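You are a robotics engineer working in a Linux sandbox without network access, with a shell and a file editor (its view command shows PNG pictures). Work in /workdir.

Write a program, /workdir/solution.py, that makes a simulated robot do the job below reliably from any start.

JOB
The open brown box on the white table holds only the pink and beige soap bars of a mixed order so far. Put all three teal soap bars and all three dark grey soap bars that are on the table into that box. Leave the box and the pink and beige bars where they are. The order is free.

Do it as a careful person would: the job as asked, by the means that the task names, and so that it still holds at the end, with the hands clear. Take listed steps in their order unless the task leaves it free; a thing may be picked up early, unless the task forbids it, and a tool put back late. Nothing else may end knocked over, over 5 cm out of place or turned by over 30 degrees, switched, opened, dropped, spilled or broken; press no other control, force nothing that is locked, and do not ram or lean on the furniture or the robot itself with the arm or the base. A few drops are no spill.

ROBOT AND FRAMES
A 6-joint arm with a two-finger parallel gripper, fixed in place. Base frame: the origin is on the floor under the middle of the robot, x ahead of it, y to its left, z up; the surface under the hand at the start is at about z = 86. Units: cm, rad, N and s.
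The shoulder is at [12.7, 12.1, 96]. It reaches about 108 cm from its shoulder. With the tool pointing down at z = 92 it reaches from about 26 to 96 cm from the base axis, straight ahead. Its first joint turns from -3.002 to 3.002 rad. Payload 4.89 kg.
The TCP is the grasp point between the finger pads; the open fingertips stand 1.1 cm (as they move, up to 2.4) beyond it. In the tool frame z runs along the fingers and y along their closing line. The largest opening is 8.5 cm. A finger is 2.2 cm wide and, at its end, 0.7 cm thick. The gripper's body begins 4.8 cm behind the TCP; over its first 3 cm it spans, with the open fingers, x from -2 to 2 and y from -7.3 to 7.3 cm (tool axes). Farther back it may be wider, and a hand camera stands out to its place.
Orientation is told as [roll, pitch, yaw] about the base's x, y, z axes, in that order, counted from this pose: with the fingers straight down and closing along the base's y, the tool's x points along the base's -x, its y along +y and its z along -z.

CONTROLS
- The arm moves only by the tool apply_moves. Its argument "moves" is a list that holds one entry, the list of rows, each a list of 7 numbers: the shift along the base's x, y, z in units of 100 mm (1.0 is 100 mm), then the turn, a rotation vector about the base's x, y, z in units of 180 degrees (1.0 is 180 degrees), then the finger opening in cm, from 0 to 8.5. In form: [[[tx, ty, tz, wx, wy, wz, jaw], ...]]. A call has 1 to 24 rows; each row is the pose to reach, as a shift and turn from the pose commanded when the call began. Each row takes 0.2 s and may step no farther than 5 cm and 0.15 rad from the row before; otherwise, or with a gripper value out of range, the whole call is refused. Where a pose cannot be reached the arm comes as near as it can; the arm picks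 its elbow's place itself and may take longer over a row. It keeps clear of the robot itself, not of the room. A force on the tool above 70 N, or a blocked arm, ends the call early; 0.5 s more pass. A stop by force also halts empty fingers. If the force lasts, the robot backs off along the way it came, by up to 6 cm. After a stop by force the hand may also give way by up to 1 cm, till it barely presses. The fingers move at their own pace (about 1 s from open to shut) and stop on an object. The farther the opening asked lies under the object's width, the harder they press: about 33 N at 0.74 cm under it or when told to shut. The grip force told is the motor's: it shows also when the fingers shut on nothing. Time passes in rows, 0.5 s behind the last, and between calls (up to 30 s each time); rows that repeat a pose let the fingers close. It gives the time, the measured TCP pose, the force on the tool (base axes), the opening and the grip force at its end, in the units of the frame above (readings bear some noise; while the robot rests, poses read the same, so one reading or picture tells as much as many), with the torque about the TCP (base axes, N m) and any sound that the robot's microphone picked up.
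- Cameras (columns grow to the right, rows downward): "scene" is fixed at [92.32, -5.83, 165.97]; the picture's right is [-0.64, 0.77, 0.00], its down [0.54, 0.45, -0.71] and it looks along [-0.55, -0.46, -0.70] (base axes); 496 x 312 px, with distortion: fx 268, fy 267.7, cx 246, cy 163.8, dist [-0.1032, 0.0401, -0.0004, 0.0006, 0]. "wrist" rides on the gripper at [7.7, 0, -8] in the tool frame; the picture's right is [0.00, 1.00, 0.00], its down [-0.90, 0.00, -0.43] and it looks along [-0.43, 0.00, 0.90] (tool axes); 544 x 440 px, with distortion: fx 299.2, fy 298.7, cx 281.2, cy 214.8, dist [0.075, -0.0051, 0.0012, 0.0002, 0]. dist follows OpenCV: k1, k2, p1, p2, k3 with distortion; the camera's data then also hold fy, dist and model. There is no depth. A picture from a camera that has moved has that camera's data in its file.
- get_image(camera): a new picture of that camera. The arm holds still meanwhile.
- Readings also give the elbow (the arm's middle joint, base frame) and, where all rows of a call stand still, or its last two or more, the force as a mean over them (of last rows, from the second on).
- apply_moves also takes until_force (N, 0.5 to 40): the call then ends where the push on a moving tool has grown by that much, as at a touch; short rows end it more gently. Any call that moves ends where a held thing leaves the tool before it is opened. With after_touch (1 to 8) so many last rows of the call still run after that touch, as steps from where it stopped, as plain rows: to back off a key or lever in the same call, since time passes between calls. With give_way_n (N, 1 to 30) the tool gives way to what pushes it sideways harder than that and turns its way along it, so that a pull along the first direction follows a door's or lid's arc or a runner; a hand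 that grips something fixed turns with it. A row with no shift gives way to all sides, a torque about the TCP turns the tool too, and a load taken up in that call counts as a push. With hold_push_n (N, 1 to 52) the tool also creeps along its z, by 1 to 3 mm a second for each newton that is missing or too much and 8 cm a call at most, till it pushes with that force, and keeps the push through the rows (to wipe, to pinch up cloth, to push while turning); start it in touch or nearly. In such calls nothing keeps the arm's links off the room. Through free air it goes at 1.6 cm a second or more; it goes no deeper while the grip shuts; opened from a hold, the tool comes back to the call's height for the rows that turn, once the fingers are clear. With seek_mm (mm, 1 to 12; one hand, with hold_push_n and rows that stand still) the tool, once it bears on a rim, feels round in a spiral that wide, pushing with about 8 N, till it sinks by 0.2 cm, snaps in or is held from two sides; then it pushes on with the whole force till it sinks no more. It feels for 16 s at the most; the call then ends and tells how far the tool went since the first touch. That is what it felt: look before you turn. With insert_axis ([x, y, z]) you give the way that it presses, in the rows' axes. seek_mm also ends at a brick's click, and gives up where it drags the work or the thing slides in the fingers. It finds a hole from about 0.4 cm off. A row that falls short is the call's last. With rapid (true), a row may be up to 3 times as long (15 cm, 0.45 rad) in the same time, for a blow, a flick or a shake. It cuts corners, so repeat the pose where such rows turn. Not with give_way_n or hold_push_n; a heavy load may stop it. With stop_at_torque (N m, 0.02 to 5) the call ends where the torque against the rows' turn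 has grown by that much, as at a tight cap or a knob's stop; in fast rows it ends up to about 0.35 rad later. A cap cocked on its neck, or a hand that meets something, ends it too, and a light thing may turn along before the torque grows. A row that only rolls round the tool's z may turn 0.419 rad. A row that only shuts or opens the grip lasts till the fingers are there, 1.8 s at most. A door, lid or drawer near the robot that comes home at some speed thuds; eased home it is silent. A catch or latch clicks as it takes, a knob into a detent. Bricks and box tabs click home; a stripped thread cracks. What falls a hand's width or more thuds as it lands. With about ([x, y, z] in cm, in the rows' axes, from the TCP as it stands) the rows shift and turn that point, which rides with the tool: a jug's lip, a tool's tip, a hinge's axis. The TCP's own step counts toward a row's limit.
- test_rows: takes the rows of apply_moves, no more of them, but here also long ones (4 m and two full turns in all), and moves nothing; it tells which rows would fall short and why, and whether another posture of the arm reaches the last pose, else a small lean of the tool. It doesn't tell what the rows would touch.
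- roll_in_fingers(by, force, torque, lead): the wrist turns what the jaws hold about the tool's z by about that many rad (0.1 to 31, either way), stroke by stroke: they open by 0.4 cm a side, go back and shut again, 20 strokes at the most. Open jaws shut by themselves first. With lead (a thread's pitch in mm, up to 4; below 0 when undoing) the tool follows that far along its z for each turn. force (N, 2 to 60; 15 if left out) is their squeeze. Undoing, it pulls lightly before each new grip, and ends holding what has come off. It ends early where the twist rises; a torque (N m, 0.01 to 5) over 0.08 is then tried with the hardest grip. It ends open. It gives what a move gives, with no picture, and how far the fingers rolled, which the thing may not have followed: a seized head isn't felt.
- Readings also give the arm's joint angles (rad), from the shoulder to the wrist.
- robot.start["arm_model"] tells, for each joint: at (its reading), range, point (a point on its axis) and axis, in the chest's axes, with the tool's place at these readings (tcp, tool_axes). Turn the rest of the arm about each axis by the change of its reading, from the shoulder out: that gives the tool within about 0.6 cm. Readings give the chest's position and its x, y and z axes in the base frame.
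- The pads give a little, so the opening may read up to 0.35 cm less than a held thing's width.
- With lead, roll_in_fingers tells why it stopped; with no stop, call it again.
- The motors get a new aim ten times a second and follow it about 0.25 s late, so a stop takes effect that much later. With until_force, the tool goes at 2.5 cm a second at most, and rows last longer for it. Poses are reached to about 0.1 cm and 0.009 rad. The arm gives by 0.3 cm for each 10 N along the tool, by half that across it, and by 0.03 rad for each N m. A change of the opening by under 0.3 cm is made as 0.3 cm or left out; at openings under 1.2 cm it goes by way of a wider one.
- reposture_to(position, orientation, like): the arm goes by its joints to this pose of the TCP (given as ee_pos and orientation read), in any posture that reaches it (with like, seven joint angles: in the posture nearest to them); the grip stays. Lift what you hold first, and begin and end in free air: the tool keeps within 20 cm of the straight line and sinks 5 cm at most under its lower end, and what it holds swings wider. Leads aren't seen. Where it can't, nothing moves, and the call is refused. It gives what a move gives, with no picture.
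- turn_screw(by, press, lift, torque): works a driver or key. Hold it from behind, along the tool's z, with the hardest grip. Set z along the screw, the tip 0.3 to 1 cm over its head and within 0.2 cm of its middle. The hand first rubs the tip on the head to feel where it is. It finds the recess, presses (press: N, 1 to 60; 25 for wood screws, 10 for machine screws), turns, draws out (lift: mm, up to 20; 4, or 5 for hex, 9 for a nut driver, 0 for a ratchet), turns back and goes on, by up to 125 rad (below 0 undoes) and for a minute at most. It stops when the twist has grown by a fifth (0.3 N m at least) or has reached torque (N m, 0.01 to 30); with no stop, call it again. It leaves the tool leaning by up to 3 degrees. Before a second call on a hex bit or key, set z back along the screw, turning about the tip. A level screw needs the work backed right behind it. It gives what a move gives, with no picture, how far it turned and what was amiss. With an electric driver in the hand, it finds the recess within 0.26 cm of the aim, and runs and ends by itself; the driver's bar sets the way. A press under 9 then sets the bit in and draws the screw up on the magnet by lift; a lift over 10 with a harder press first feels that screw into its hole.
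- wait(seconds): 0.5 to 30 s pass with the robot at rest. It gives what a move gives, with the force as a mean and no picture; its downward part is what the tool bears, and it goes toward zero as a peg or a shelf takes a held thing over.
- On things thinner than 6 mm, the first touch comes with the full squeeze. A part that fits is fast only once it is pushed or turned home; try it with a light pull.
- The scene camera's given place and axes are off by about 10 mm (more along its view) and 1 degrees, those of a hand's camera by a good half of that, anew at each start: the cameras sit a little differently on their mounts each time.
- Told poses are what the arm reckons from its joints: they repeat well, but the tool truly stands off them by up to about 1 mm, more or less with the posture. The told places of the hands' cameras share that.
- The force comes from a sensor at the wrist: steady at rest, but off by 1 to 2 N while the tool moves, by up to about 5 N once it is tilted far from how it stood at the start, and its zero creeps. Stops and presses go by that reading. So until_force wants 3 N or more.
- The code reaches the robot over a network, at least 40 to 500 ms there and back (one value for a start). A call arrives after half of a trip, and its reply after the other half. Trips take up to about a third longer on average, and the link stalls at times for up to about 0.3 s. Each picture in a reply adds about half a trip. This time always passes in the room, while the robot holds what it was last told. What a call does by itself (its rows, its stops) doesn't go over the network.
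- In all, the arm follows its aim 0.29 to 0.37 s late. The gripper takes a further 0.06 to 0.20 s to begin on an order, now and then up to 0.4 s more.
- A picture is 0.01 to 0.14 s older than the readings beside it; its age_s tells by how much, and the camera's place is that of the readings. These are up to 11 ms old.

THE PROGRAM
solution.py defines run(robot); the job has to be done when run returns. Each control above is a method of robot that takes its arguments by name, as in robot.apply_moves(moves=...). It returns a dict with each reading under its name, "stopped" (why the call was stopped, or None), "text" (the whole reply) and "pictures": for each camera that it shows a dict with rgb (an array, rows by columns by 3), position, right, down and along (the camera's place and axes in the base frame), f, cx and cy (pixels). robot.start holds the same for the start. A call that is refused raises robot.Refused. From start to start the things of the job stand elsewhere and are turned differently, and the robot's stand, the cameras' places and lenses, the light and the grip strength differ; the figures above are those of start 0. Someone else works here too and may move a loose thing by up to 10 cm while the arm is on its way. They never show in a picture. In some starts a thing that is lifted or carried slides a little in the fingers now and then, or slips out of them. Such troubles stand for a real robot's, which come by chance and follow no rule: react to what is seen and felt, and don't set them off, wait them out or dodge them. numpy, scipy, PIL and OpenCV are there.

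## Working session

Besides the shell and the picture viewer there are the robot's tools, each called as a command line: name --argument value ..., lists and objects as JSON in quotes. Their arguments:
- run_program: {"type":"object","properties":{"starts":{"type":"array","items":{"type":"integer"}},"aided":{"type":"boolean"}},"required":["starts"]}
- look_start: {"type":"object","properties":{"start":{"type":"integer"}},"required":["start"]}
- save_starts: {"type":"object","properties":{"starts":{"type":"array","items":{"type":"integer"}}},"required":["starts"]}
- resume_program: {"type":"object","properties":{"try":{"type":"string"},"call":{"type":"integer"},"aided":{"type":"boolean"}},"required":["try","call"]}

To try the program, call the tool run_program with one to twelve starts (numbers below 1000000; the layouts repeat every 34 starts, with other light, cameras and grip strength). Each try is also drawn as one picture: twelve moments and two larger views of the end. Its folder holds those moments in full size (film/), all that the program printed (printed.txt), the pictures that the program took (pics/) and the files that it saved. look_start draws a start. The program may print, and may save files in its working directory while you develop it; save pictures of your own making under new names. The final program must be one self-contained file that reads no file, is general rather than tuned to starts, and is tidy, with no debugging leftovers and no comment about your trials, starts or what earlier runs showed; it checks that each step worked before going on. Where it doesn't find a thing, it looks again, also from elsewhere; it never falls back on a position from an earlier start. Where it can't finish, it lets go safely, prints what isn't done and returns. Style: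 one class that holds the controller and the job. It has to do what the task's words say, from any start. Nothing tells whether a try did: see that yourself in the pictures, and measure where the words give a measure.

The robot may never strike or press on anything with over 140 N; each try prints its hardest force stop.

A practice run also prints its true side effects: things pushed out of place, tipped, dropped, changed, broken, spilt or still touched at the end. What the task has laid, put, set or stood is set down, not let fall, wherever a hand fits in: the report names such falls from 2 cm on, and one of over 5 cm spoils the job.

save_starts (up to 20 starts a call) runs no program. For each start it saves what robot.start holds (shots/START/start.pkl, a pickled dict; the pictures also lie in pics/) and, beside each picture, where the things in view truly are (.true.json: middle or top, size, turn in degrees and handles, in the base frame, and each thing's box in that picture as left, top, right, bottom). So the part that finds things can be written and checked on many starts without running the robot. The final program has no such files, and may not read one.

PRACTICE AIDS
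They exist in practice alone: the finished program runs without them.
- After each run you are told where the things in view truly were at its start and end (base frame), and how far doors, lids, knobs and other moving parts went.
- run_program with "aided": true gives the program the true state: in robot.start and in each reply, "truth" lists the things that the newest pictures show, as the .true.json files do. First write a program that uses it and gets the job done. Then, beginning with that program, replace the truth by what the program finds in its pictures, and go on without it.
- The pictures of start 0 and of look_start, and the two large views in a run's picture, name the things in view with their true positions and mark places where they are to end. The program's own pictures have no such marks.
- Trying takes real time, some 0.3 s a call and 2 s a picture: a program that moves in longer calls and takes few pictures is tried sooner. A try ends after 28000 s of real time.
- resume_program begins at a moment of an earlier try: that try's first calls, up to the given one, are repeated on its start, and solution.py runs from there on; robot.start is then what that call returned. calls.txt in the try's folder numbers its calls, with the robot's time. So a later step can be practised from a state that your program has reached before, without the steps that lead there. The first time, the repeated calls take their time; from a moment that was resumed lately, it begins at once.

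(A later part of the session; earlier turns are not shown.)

```bash
cd /workdir && sed -n 1,620p solution.py
```

```text
"""Puts the teal and the dark grey soap bars from the table into the open brown box.

The hand camera surveys the table and calibrates its own mount. Each bar is then measured by
stereo from close by, gripped across its width, checked in the hand and set down by touch on
the lowest free place in the box. Lengths are in cm, angles in rad, all in the base frame.
"""
import itertools
import re
from types import SimpleNamespace as Record

import cv2
import numpy as np
from scipy import ndimage
from scipy.optimize import least_squares
from scipy.spatial.transform import Rotation

ORDER = {"teal": 3, "dark grey": 3}
TABLE = 86.0
BAR = np.array([11.5, 6.1, 2.1])
SURE_BAR = 0.58  # from this score on, a fitted outline is beyond doubt a bar

# Where the print on a bar's upper face is read, and how alike two readings of it must be.
FACE = np.dstack(np.meshgrid(np.linspace(-4.3, 4.3, 44), np.linspace(-2.3, 2.3, 24), 1.0))
WHOLE_FACE = np.dstack(np.meshgrid(np.linspace(-5.4, 5.4, 55), np.linspace(-2.9, 2.9, 30), 1.0))
SAME_PRINT = 0.41

# The box: height of the rim, and half sizes of the rim outside, the mouth and the floor inside.
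RIM = TABLE + 14.0
BOX_RIM = np.array([14.25, 10.45])
BOX_MOUTH = np.array([13.2, 9.4])
BOX_FLOOR = np.array([11.9, 8.0])
STACK_OFFSET = 4.2

# The hand: its pose for zero angles, the camera's place, the open fingers in the picture.
DOWN = np.diag([-1.0, 1.0, -1.0])
CAMERA, CAMERA_AXIS = np.array([7.7, 0.0, -8.0]), np.array([-0.43, 0.0, 0.9])
FINGERS_IN_VIEW = [
    [(0, 335), (30, 330), (100, 245), (165, 243), (175, 310), (115, 440), (0, 440)],
    [(544, 335), (525, 330), (455, 245), (385, 243), (375, 310), (435, 440), (544, 440)],
]
OPEN, GRIP, NARROW = 8.5, 4.8, 1.5

# The arm: the room that its stand takes, how far its first joint may swing, and its heights in free air.
STAND_RADIUS, SWING = 21.0, 1.83
TRAVEL_HEIGHT, CARRY_HEIGHT = RIM + 6.0, RIM + 13.0
UP = np.array([0.0, 0.0, 1.0])


class SoapPacker:
    """Arm control, vision and the job."""

    class Setback(Exception):
        """A step did not work; the job looks again and goes on."""

    def __init__(self, robot):
        self.robot = robot
        self.troubles = self.Setback, robot.Refused, ValueError, IndexError, cv2.error
        self.state = robot.start
        self.jaw = OPEN
        model, chest = robot.start["arm_model"], np.array(robot.start["chest position"])
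        self.joints = [i for i, (low, high) in enumerate(model["range"]) if high > low]
        self.home = Record(
            angles=np.array(model["at"])[self.joints], limits=np.array(model["range"])[self.joints],
            points=np.array(model["point"])[self.joints] + chest, axes=np.array(model["axis"])[self.joints],
            p=np.array(model["tcp"]) + chest, R=np.array(model["tool_axes"]).T)
        self.mount = None
        self.white = None
        self.box = None
        self.box_lost = True
        self.pile = None
        self.held = None
        self.way_out = []
        self.under_way = None
        self.on_table = []
        self.surveyed = False
        self.packed = dict.fromkeys(ORDER, 0)

    # ------------------------------------------------------------------ geometry

    @staticmethod
    def turn(yaw=0.0, pitch=0.0, roll=0.0):
        return Rotation.from_euler("xyz", [roll, pitch, yaw]).as_matrix()

    @staticmethod
    def wrap(angle):
        return (angle + np.pi) % (2 * np.pi) - np.pi

    @staticmethod
    def block(x, y, z, step):
        """Points that fill a cuboid given by three ranges."""
        axes = [np.linspace(a, b, int(np.ceil(abs(b - a) / step)) + 1) for a, b in (x, y, z)]
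        return np.stack(np.meshgrid(*axes), -1).reshape(-1, 3)

    @staticmethod
    def tip_reach(opening):
        """How far the fingertips stand beyond the TCP; their links swing forward as they shut."""
        return np.sqrt(5.71 ** 2 - (3.76 - (OPEN - opening) / 2) ** 2) - 3.2

    def finger_points(self, opening):
        tip, inner = self.tip_reach(opening), opening / 2
        side = np.vstack([
            self.block((-1.1, 1.1), (inner, inner + 0.7), (tip - 1.5, tip), 0.55),
            self.block((-1.1, 1.1), (inner, inner + 1.3), (tip - 3.0, tip - 1.8), 1.2),
            self.block((-2.0, 2.0), (inner, inner + 2.2), (tip - 3.3, tip - 3.3), 1.2)])
        return np.vstack([side, side * [1, -1, 1]])

    def body_points(self):
        """The hand behind the fingers: links, palm, flange, the block on its back and the camera."""
        ring = np.array([(3.9 * np.cos(a), 4.3 * np.sin(a), z) for z in (-7, -10, -13, -16, -19)
                         for a in np.linspace(0, 2 * np.pi, 12, endpoint=False)])
        return np.vstack([
            self.block((-2, 2), (-7.3, 7.3), (-7.8, -4.0), 2.1), ring,
            self.block((-6.0, -6.0), (-2, 2), (-11.6, -6.8), 2.0),
            self.block((6.8, 9.0), (-1.5, 1.5), (-7.4, -7.4), 1.5),
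            self.block((9.9, 9.9), (-1.5, 1.5), (-10.8, -9.0), 1.5)])

    def bar_points(self):
        return self.block(*[(-size / 2, size / 2) for size in BAR], 2.1)

    def box_gap(self, points, inside=False):
        """Distance of points from the box, for points that belong outside or inside its walls."""
        local = (points - self.box.p) @ self.box.R
        xy, z = np.abs(local[..., :2]), points[..., 2]

        def beyond(half, radius):
            q = xy - half + radius
            return np.linalg.norm(np.maximum(q, 0), axis=-1) + np.minimum(q.max(-1), 0) - radius

        def solid(sideways, upward):
            return np.hypot(np.maximum(sideways, 0), np.maximum(upward, 0)) + np.minimum(np.maximum(sideways, upward), 0)

        share = np.clip((z - TABLE) / (RIM - TABLE), 0, 1)[..., None]
        wall = beyond(BOX_FLOOR + (BOX_MOUTH - BOX_FLOOR) * share, 1.5)
        if inside:
            return solid(-wall, z - RIM)
        lip = solid(beyond(BOX_RIM, 2.0), np.abs(z - RIM + 1.0) - 1.0)
        latches = solid(beyond(np.array([16.7, 5.8]), 1.0), np.abs(z - RIM + 2.0) - 2.0)
        return np.minimum(solid(wall - 0.3, z - RIM), np.minimum(lip, latches))

    # ------------------------------------------------------------------ the arm

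    @property
    def p(self):
        return np.array(self.state["ee_pos"])

    @property
    def R(self):
        return Rotation.from_euler("xyz", self.state["orientation"]).as_matrix() @ DOWN

    def bearing(self, p):
        return np.arctan2(p[1] - self.home.points[0, 1], p[0] - self.home.points[0, 0])

    @staticmethod
    def lean_and_yaw(R):
        """Splits a tool orientation into a lean (rotation vector) and a yaw before it."""
        axis = np.cross(UP, -R[:, 2])
        lean = axis * np.arccos(np.clip(-R[2, 2], -1, 1)) / max(np.linalg.norm(axis), 1e-9)
        level = Rotation.from_rotvec(-lean).as_matrix() @ R @ DOWN
        return lean, np.arctan2(level[1, 0], level[0, 0])

    def wrist_angle(self, p, R):
        """How far the hand is turned against the arm in a pose."""
        return self.wrap(self.lean_and_yaw(R)[1] - self.bearing(p))

    def forward(self, angles):
        """Tool pose, and the points and axes of the joints, at these joint angles."""
        home, R, shift, points, axes = self.home, np.eye(3), np.zeros(3), [], []
        turns = Rotation.from_rotvec(home.axes * (angles - home.angles)[:, None]).as_matrix()
        for turn, point, axis in zip(turns, home.points, home.axes):
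            points.append(R @ point + shift)
            axes.append(R @ axis)
            shift, R = shift + R @ (point - turn @ point), R @ turn
        return R @ home.p + shift, R @ home.R, np.array(points), np.array(axes)

    def inverse(self, p, R, bend=0.25):
        """Joint angles for a tool pose with the elbow still bent, or None if it is out of reach."""
        angles = self.home.angles.copy()
        angles[0] += self.wrap(self.bearing(p) - self.bearing(self.home.p))
        angles[5] = self.wrap(angles[0] - self.lean_and_yaw(R)[1])
        for _ in range(25):
            at, facing, points, axes = self.forward(angles)
            error = np.r_[(p - at) / 30, Rotation.from_matrix(R @ facing.T).as_rotvec()]
            if np.linalg.norm(error) < 1e-3:
                angles[5] = self.wrap(angles[5])
                room = np.minimum(angles - self.home.limits[:, 0], self.home.limits[:, 1] - angles)
                return angles if room.min() > 0.08 and angles[2] > bend else None
            jacobian = np.vstack([np.cross(axes, at - points).T / 30, axes.T])
            step = jacobian.T @ np.linalg.solve(jacobian @ jacobian.T + 3e-4 * np.eye(6), error)
            angles = angles + step * min(1.0, 0.4 / np.abs(step).max())
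        return None

    def within_reach(self, p, R):
        """The nearest reachable pose in free air: the tool leans outward, then draws inward.

        Where the arm would come too close to the robot's body, the pose swings forward about the shoulder.
        """
        bearing, shoulder = self.bearing(p), self.home.points[0]
        outward = np.array([np.cos(bearing), np.sin(bearing), 0.0])
        for k in range(30):
            lean = Rotation.from_rotvec(np.cross(outward, UP) * min(0.05 * k, 0.3)).as_matrix()
            at, facing = p - outward * max(k - 4, 0) * 0.8, lean @ R
            angles = self.inverse(at, facing, bend=0.35)
            if angles is not None:
                too_far = max(abs(angles[0]) - SWING - 0.25 * angles[1], 0)
                swing = self.turn(-np.sign(angles[0]) * too_far)
                return shoulder + swing @ (at - shoulder), swing @ facing
        raise self.Setback("a pose is out of reach")

    def between(self, start, goal, step, eased=True):
        """Poses along a straight line; the hand turns the way round that its last joint allows."""
        (lean0, yaw0), (lean1, yaw1) = self.lean_and_yaw(start[1]), self.lean_and_yaw(goal[1])
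        spin = self.wrap(yaw1 - yaw0)
        ends = [self.inverse(*pose, bend=0.0) for pose in (start, goal)]
        if ends[0] is not None and ends[1] is not None:
            by_joints = (ends[1][0] - ends[1][5]) - (ends[0][0] - ends[0][5])
            spin = by_joints + self.wrap(spin - by_joints)
        count = max(np.linalg.norm(goal[0] - start[0]) / step, np.linalg.norm(np.r_[lean1 - lean0, spin]) / 0.125, 1)
        shares = np.linspace(0, 1, int(np.ceil(count * (1.25 if eased else 1))) + 1)[1:]
        if eased:
            shares = 0.55 * shares + 0.45 * (1 - np.cos(np.pi * shares)) / 2
        return [(start[0] + s * (goal[0] - start[0]),
                 Rotation.from_rotvec(lean0 + s * (lean1 - lean0)).as_matrix() @ self.turn(yaw0 + s * spin) @ DOWN)
                for s in shares]

    def path(self, goals, step=4.5, start=None):
        poses = [start or (self.p, self.R)]
        for goal in goals:
            poses += self.between(poses[-1], goal, step)
        return poses[1:]

    def rows(self, poses):
        p0, R0 = self.p, self.R
        return [[*map(float, np.r_[(p - p0) / 10, Rotation.from_matrix(R @ R0.T).as_rotvec() / np.pi]), float(self.jaw)]
                for p, R in poses]

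    def follow(self, poses, touch=None):
        """Runs through poses. True if the last was reached, False after a touch or a row out of reach."""
        guard = {"until_force": touch} if touch else {}
        for first in range(0, len(poses), 22):
            start, part = (self.p, self.R), poses[first:first + 22]
            self.state = self.robot.apply_moves(moves=[self.rows(part + part[-1:])], **guard)
            short = re.search(r"out of reach.*?row (\d+)", self.state["text"])
            if short:  # steps back, so that the arm does not stay wedged at the end of its range
                passed = [start] + part[:max(int(short[1]) - 2, 0)]
                self.state = self.robot.apply_moves(moves=[self.rows(self.path(passed[-1:]))])
            if self.held and self.state["width"] < GRIP + 0.25:
                self.release()
                raise self.Setback("the bar has slipped out of the fingers")
            if self.state["stopped"] and not touch:
                raise self.Setback(self.state["stopped"])
            if self.state["stopped"] or short:
                return False
        return True

    def feel_to(self, p, R, gentle=1.2):
        """A straight move that ends at a touch and slows down over its last stretch."""
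        start = self.p
        distance = np.linalg.norm(p - start)
        marks = np.r_[np.arange(distance, gentle, -0.5)[1:], np.arange(min(gentle, distance), 0, -0.15)[1:], 0]
        return self.follow([(p + (start - p) * mark / max(distance, 1e-6), R) for mark in marks], touch=4.5)

    @property
    def safe_height(self):
        """Where the hand clears the box, even with a bar hanging from it by one end."""
        return CARRY_HEIGHT if self.held else TRAVEL_HEIGHT

    def route(self, p, R):
        """Waypoints to a pose, by way of the safe height."""
        ends = [end for end in ((self.p, self.R), (p, R)) if end[0][2] < self.safe_height - 1.5]
        return [self.within_reach(np.r_[at[:2], self.safe_height], facing) for at, facing in ends] + [(p, R)]

    def travel(self, p, R):
        """Goes to a pose; the stretch down past the box's height ends at a touch. True if it got there."""
        goals, step = self.route(p, R), 3.5 if self.held else 4.5
        if p[2] >= self.safe_height - 1.5:
            return self.follow(self.path(goals, step))
        if not self.follow(self.path(goals[:-1], step)):
            return False
        self.way_out = [goals[-2]]
        return self.follow(self.path(goals[-1:], 1.0), touch=8.0)

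    def back_out(self):
        """Leaves the box or the heap by the way the hand came in."""
        self.follow(self.path([pose for pose in self.way_out[::-1] if pose[0][2] > self.p[2]], step=2.0))
        self.way_out = []

    def allowed(self, poses):
        """Asks the controller whether the arm gets through these poses without meeting itself."""
        picks = np.unique(np.linspace(0, len(poses) - 1, 24).round().astype(int))
        return "would fall short" not in self.robot.test_rows(moves=[self.rows([poses[i] for i in picks])])

    def set_jaw(self, opening):
        self.jaw = opening
        self.state = self.robot.apply_moves(moves=[[[0, 0, 0, 0, 0, 0, float(opening)]] * 3])

    def gripping(self):
        return BAR[1] - 0.7 < self.state["width"] < BAR[1] + 0.7

    # ------------------------------------------------------------------ pictures

    def view_of(self, picture, hidden=()):
        """An undistorted picture with its camera; `hidden` are polygons of it that are not to be used."""
        K = np.array([[picture["f"], 0, picture["cx"]], [0, picture.get("fy", picture["f"]), picture["cy"]], [0, 0, 1]])
        dist = np.array(picture.get("dist", np.zeros(5)), float)
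        usable = np.full(picture["rgb"].shape[:2], 255, np.uint8)
        for polygon in hidden:
            cv2.fillPoly(usable, [np.array(polygon, np.int32)], 0)
        R = Rotation.from_matrix(np.column_stack([picture[k] for k in ("right", "down", "along")])).as_matrix()
< truncated lines 309-376 >
...          pixels = np.array([point.pt for point in points]).reshape(-1, 2) - 0.25
            features.append((self.rays(view, pixels) @ view.R, looks))
        for i, j in itertools.combinations(range(len(views)), 2):
            if min(len(features[i][0]), len(features[j][0])) > 1 and np.linalg.norm(views[i].p - views[j].p) > 3:
                pairs += [(i, j, *features[i][0][best.queryIdx], *features[j][0][best.trainIdx])
                          for best, second in matcher.knnMatch(features[i][1], features[j][1], k=2)
                          if best.distance < 0.8 * second.distance]
        places, axes = np.array([view.p for view in views]), np.array([view.R for view in views])

        def meeting(pairs, mount):
            i, j = pairs[:, 0].astype(int), pairs[:, 1].astype(int)
            p, R = places + axes @ mount[:3], axes @ Rotation.from_rotvec(mount[3:]).as_matrix()
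            a, b = np.einsum("nij,nj->ni", R[i], pairs[:, 2:5]), np.einsum("nij,nj->ni", R[j], pairs[:, 5:8])
            normal, base = np.cross(a, b), p[j] - p[i]
            size = np.maximum(np.linalg.norm(normal, axis=1), 1e-6)
            reach = (np.cross(base, b) * normal).sum(1) / size ** 2
            miss = (base * normal).sum(1) / size / np.maximum(1.4 * reach, 1.0)
            return p[i, 2] + reach * a[:, 2], miss * views[0].K[0, 0]

        mount, spread = np.zeros(6), np.array([0.5] * 3 + [0.01] * 3)
        pairs = np.array(pairs).reshape(-1, 8)
        height, miss = meeting(pairs, mount)
        pairs = pairs[(np.abs(miss) < 15) & (height > TABLE - 4) & (height < RIM + 3)]
        for pixels in (4.0, 1.5, 0.6):
            def residuals(mount):
                miss = meeting(pairs, mount)[1] / pixels
                return np.r_[np.sign(miss) * np.sqrt(np.log1p(miss ** 2)), mount / spread]
            mount = least_squares(residuals, mount, x_scale=spread, max_nfev=20).x
        self.mount = mount
        for view in views:
            self.correct(view)

    # ------------------------------------------------------------------ stereo

    @staticmethod
    def smoothed(cost, small=0.1, large=1.5):
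        """Semi-global smoothing of a cost volume (rows, columns, heights)."""
        total = np.zeros_like(cost)
        for axis, way in itertools.product((0, 1), (1, -1)):
            running = 0
            for line, out in zip(np.moveaxis(cost, axis, 0)[::way], np.moveaxis(total, axis, 0)[::way]):
                running = running + line
                out += running
                running -= running.min(1, keepdims=True)
                carried = np.minimum(running, large)
                carried[:, 1:] = np.minimum(carried[:, 1:], running[:, :-1] + small)
                carried[:, :-1] = np.minimum(carried[:, :-1], running[:, 1:] + small)
                running = carried
        return total

    def heights_in(self, view, others, levels):
        """The height of what each pixel shows, by sweeping level planes through the other views."""
        def mean(image):
            return cv2.blur(image, (7, 7))

        heights = np.full(view.usable.shape, np.nan, np.float32)
        x, y, w, h = cv2.boundingRect(view.wanted.astype(np.uint8))
        if min(w, h) < 10:
            return heights
        detail, red, blue, _ = cv2.split(view.layers[y:y + h, x:x + w])
        energy = mean(detail * detail) + 0.004
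        cost = np.empty((h, w, len(levels)), np.float32)
        for k, z in enumerate(levels):
            to_plane = np.linalg.inv(self.plane_to_picture(view, z)) @ [[1, 0, x], [0, 1, y], [0, 0, 1]]
            agreement = seen = 0
            for other in others:
                detail2, red2, blue2, usable = cv2.split(cv2.warpPerspective(
                    other.layers, self.plane_to_picture(other, z) @ to_plane, (w, h),
                    flags=cv2.INTER_LINEAR | cv2.WARP_INVERSE_MAP))
                alike = np.maximum(mean(detail * detail2), 0) / np.sqrt(energy * (mean(detail2 * detail2) + 0.004))
                agreement += usable * (alike - np.minimum(np.abs(red - red2) + np.abs(blue - blue2), 2) / 4)
                seen += usable
            cost[..., k] = 0.04 * min(1, abs(z - TABLE)) - agreement / (0.7 * seen + 0.3 * len(others))
        best = np.clip(self.smoothed(cost).argmin(2), 1, len(levels) - 2)
        below, at, above = (np.take_along_axis(cost, best[..., None] + k, 2)[..., 0] for k in (-1, 0, 1))
        between = np.clip((below - above) / np.maximum(2 * (below + above - 2 * at), 1e-3), -0.5, 0.5)
        heights[y:y + h, x:x + w] = levels[best] + between * (levels[-1] - levels[-2])
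        heights[~view.wanted] = np.nan
        return heights

    def outline(self, view, points, margin=0):
        """The part of a picture that a convex body covers."""
        mask = np.zeros(view.usable.shape, np.uint8)
        points = points[(points - view.p) @ view.R[:, 2] > 2]
        if len(points) > 2:
            cv2.fillConvexPoly(mask, cv2.convexHull(self.project(view, points)).round().astype(np.int32), 1)
        return cv2.dilate(mask, np.ones((2 * margin + 1,) * 2)) > 0

    def box_body(self, top, bottom):
        return np.vstack([self.block((-half[0], half[0]), (-half[1], half[1]), (z, z), 3.0)
                          for half, z in ((top, RIM), (bottom, TABLE))]) @ self.box.R.T + self.box.p

    def point_cloud(self, views, top, step, region=None, in_box=False):
        """Coloured points that three views agree on, outside the box or inside it."""
        levels = np.r_[0.0, TABLE - np.array([12, 9, 6.5, 4.5, 3, 1.8]), np.arange(TABLE - 0.6, top, step)]
        for view in views:
            usable = view.usable
            if not in_box:
                usable = usable & ~self.outline(view, self.box_body(BOX_RIM, BOX_FLOOR), 2)
            view.wanted = usable if region is None else usable & self.outline(view, region)
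            root = np.sqrt(cv2.GaussianBlur(view.rgb, (0, 0), 0.7) + 4)
            grey = root.mean(2)
            view.layers = np.dstack([grey - cv2.GaussianBlur(grey, (0, 0), 4), root[..., 0] - root[..., 1],
                                     root[..., 2] - root[..., 1], usable.astype(np.float32)])
        for view in views:
            others = sorted(views, key=lambda other: np.linalg.norm(other.p - view.p)
                            + 15 * np.linalg.norm(other.R[:, 2] - view.R[:, 2]))[1:4]
            view.heights = self.heights_in(view, others, levels)
        points, colours = [], []
        for view in views:
            rays = self.rays(view, np.dstack(np.indices(view.usable.shape, float)[::-1]))
            found = view.p + rays * ((np.nan_to_num(view.heights) - view.p[2]) / np.minimum(rays[..., 2], -0.05))[..., None]
            votes = sum(np.abs(cv2.remap(other.heights, self.project(other, found), None, cv2.INTER_NEAREST,
                                         borderValue=np.nan) - view.heights) < 2.2 * step for other in views)
            good = (votes >= 3) & (view.heights > TABLE - 1)
            points.append(found[good])
            colours.append(cv2.GaussianBlur(view.rgb, (0, 0), 0.7)[good])
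        return Record(points=np.vstack(points), rgb=np.vstack(colours))

    def look_from_around(self, centre, yaw, height):
        """Four pictures from a little apart, all looking down on one place."""
        self.jaw, views = GRIP if self.held else OPEN, []
        R = self.turn(yaw, 0.2) @ DOWN
        for offset in ((-3.0, -4.0, 0), (-2.0, 4.0, 0), (3.0, 3.0, 0), (2.5, -2.5, 0)):
            p = centre + self.turn(yaw) @ offset - R @ CAMERA
            self.travel(*self.within_reach(np.r_[p[:2], height], R))
            views.append(self.look())
        return views

    @staticmethod
    def raster(points, values, corner, cell, shape):
        """Per cell, the mean value of the topmost points; NaN where there are none."""
        ij = np.round((points[:, :2] - corner) / cell).astype(int)
        inside = ((ij >= 0) & (ij < shape[::-1])).all(1)
        index, z, values = ij[inside, 1] * shape[1] + ij[inside, 0], points[inside, 2], values[inside]
        top = np.full(shape[0] * shape[1], -np.inf)
        np.maximum.at(top, index, z)
        upper = z > top[index] - 0.8
        count = np.bincount(index[upper], minlength=top.size)
        total = np.bincount(index[upper], values[upper], top.size)
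        return np.where(count > 0, total / np.maximum(count, 1), np.nan).reshape(shape)

    def height_map(self, points, centre, half=17.0, cell=0.15):
        size = int(2 * half / cell)
        z = self.raster(points, points[:, 2], centre[:2] - half, cell, (size, size))
        missing = np.isnan(z)
        missing |= cv2.blur((~missing).astype(np.float32), (7, 7)) < 0.4
        if missing.all():
            raise self.Setback("the pictures give no heights")
        distance, nearest = ndimage.distance_transform_edt(missing, return_indices=True)
        z = np.where(distance * cell < 2.0, z[tuple(nearest)], TABLE)
        z = np.maximum(ndimage.grey_erosion(cv2.medianBlur(z.astype(np.float32), 5), size=3), TABLE)
        return Record(z=z, corner=centre[:2] - half, cell=cell, widened={})

    @staticmethod
    def disc(radius, cell):
        return cv2.getStructuringElement(cv2.MORPH_ELLIPSE, (2 * int(round(radius / cell)) + 1,) * 2)

    def height_under(self, ground, points, margin=0.0):
        """The greatest height within `margin` of each point."""
        if margin not in ground.widened:
            ground.widened[margin] = cv2.dilate(ground.z, self.disc(margin, ground.cell))
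        ij = np.clip(np.round((points[..., :2] - ground.corner) / ground.cell).astype(int), 0, len(ground.z) - 1)
        return ground.widened[margin][ij[..., 1], ij[..., 0]]

    # ------------------------------------------------------------------ finding things

    @staticmethod
    def best_rectangle(image, cell, half, angles, depth, ring, ring_weight, allowed=None):
        """Score, middle and angle of the rectangle with most of `image` just inside and least outside."""
        reach = int(np.ceil((np.linalg.norm(half) + ring) / cell))
        y, x = np.mgrid[-reach:reach + 1, -reach:reach + 1] * cell
        image, best = np.nan_to_num(image).astype(np.float32), (-np.inf,)
        for angle in angles:
            c, s = np.cos(angle), np.sin(angle)
            out = np.maximum(np.abs(c * x + s * y) - half[0], np.abs(c * y - s * x) - half[1])
            inner = np.clip(0.5 - out / cell, 0, 1)
            band, around = inner * (out > -depth), (1 - inner) * (out < ring)
            kernel = (band - ring_weight * around) / band.sum()
            score = cv2.filter2D(image, -1, kernel.astype(np.float32), borderType=cv2.BORDER_CONSTANT)
            if allowed is not None:
                score[~allowed] = -np.inf
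            _, peak, _, place = cv2.minMaxLoc(score)
            if peak > best[0]:
                best = peak, np.array(place) * cell, angle
        return best

    def find_box(self, views, white, centre, reach):
        """The box's rim as a brown outline at its height, within `reach` of `centre`."""
        def search(centre, reach, cell, angles):
            size, corner = int(2 * (reach + 20) / cell), centre[:2] - reach - 20
            total = seen = 0
            for view in views:
                to_picture = self.plane_to_picture(view, RIM) @ [[cell, 0, corner[0]], [0, cell, corner[1]], [0, 0, 1]]
                ahead = np.dstack([*np.indices((size, size))[::-1], np.ones((size, size))]) @ to_picture[2] > 1
                value, usable = cv2.split(cv2.warpPerspective(
                    np.dstack([self.brownness(view, white) * view.usable, view.usable]).astype(np.float32),
                    to_picture, (size, size), flags=cv2.INTER_LINEAR | cv2.WARP_INVERSE_MAP))
                total, seen = total + value * ahead, seen + usable * ahead
            near = np.linalg.norm(np.dstack(np.indices((size, size))) * cell - reach - 20, axis=2) <= reach
            score, place, yaw = self.best_rectangle(total / np.maximum(seen, 1), cell, BOX_RIM, angles, 1.6, 1.5, 1.0, near)
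            return Record(p=np.r_[corner + place, 0.0], R=self.turn(yaw), yaw=yaw, score=score)

        rough = search(centre, reach, 0.5, np.radians(np.arange(0, 180, 4)))
        return search(rough.p, 1.5, 0.1, rough.yaw + np.radians(np.arange(-4, 4.1, 0.5)))

    @staticmethod
    def face_through(points, normal=None, middle=None):
        """Middle and upward normal of the plane that most points lie in."""
        if normal is None:
            picks = points[np.random.default_rng(0).integers(len(points), size=(150, 3))]
            normals = np.cross(picks[:, 1] - picks[:, 0], picks[:, 2] - picks[:, 0])
            normals /= np.maximum(np.linalg.norm(normals, axis=1, keepdims=True), 1e-9)
            sample = points[::len(points) // 1500 + 1]
            support = (np.abs(sample @ normals.T - (picks[:, 0] * normals).sum(1)) < 0.3).sum(0) * (np.abs(normals[:, 2]) > 0.3)
            normal, middle = normals[support.argmax()], picks[support.argmax(), 0]
        for scale in (0.4, 0.3, 0.2, 0.2):
            weight = 1 / (1 + ((points - middle) @ normal / scale) ** 2) ** 2
            middle = weight @ points / weight.sum()
            normal = np.linalg.eigh((points - middle).T * weight @ (points - middle))[1][:, 0]
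        return middle, normal * np.sign(normal[2])

    def fit_bar(self, cloud, colour, seed, cell):
        """Fits a bar's upper face to the points round a seed: first its plane, then its outline."""
        near = np.linalg.norm(cloud.points[:, :2] - seed, axis=1) < 12
        points, rgb = cloud.points[near], cloud.rgb[near]
        value = np.where(points[:, 2] > TABLE + 0.5, self.evidence(rgb, colour), -1.0)
        face = points[(value > 0) & (np.linalg.norm(points[:, :2] - seed, axis=1) < 2.5)]
        if len(face) < 30:
            return None
        middle, normal = self.face_through(face)
        along, angles, size = np.array([1.0, 0, 0]), np.arange(0, 180, 5), int(24 / cell)
        close = np.linalg.norm(np.dstack(np.indices((size, size))) * cell - 12, axis=2) < 4.5
        for _ in range(3):
            across = np.cross(normal, along) / np.linalg.norm(np.cross(normal, along))
            R = np.column_stack([np.cross(across, normal), across, normal])
            local = (points - middle) @ R
            in_face = np.where(np.abs(local[:, 2] + 0.4) < 1.15, value, np.minimum(value, 0) - 0.3)
            image = self.raster(local, in_face, np.array([-12, -12]), cell, (size, size))
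            score, place, angle = self.best_rectangle(image, cell, BAR[:2] / 2, np.radians(angles), 9, 0.8, 0.7, close)
            centre, R = middle + R[:, :2] @ (place - 12), R @ self.turn(angle)
            local = (points - centre) @ R
            top = (np.abs(local) < [4.0, 2.2, 0.8]).all(1) & (value > -1)
            if top.sum() < 30:
                return None
```

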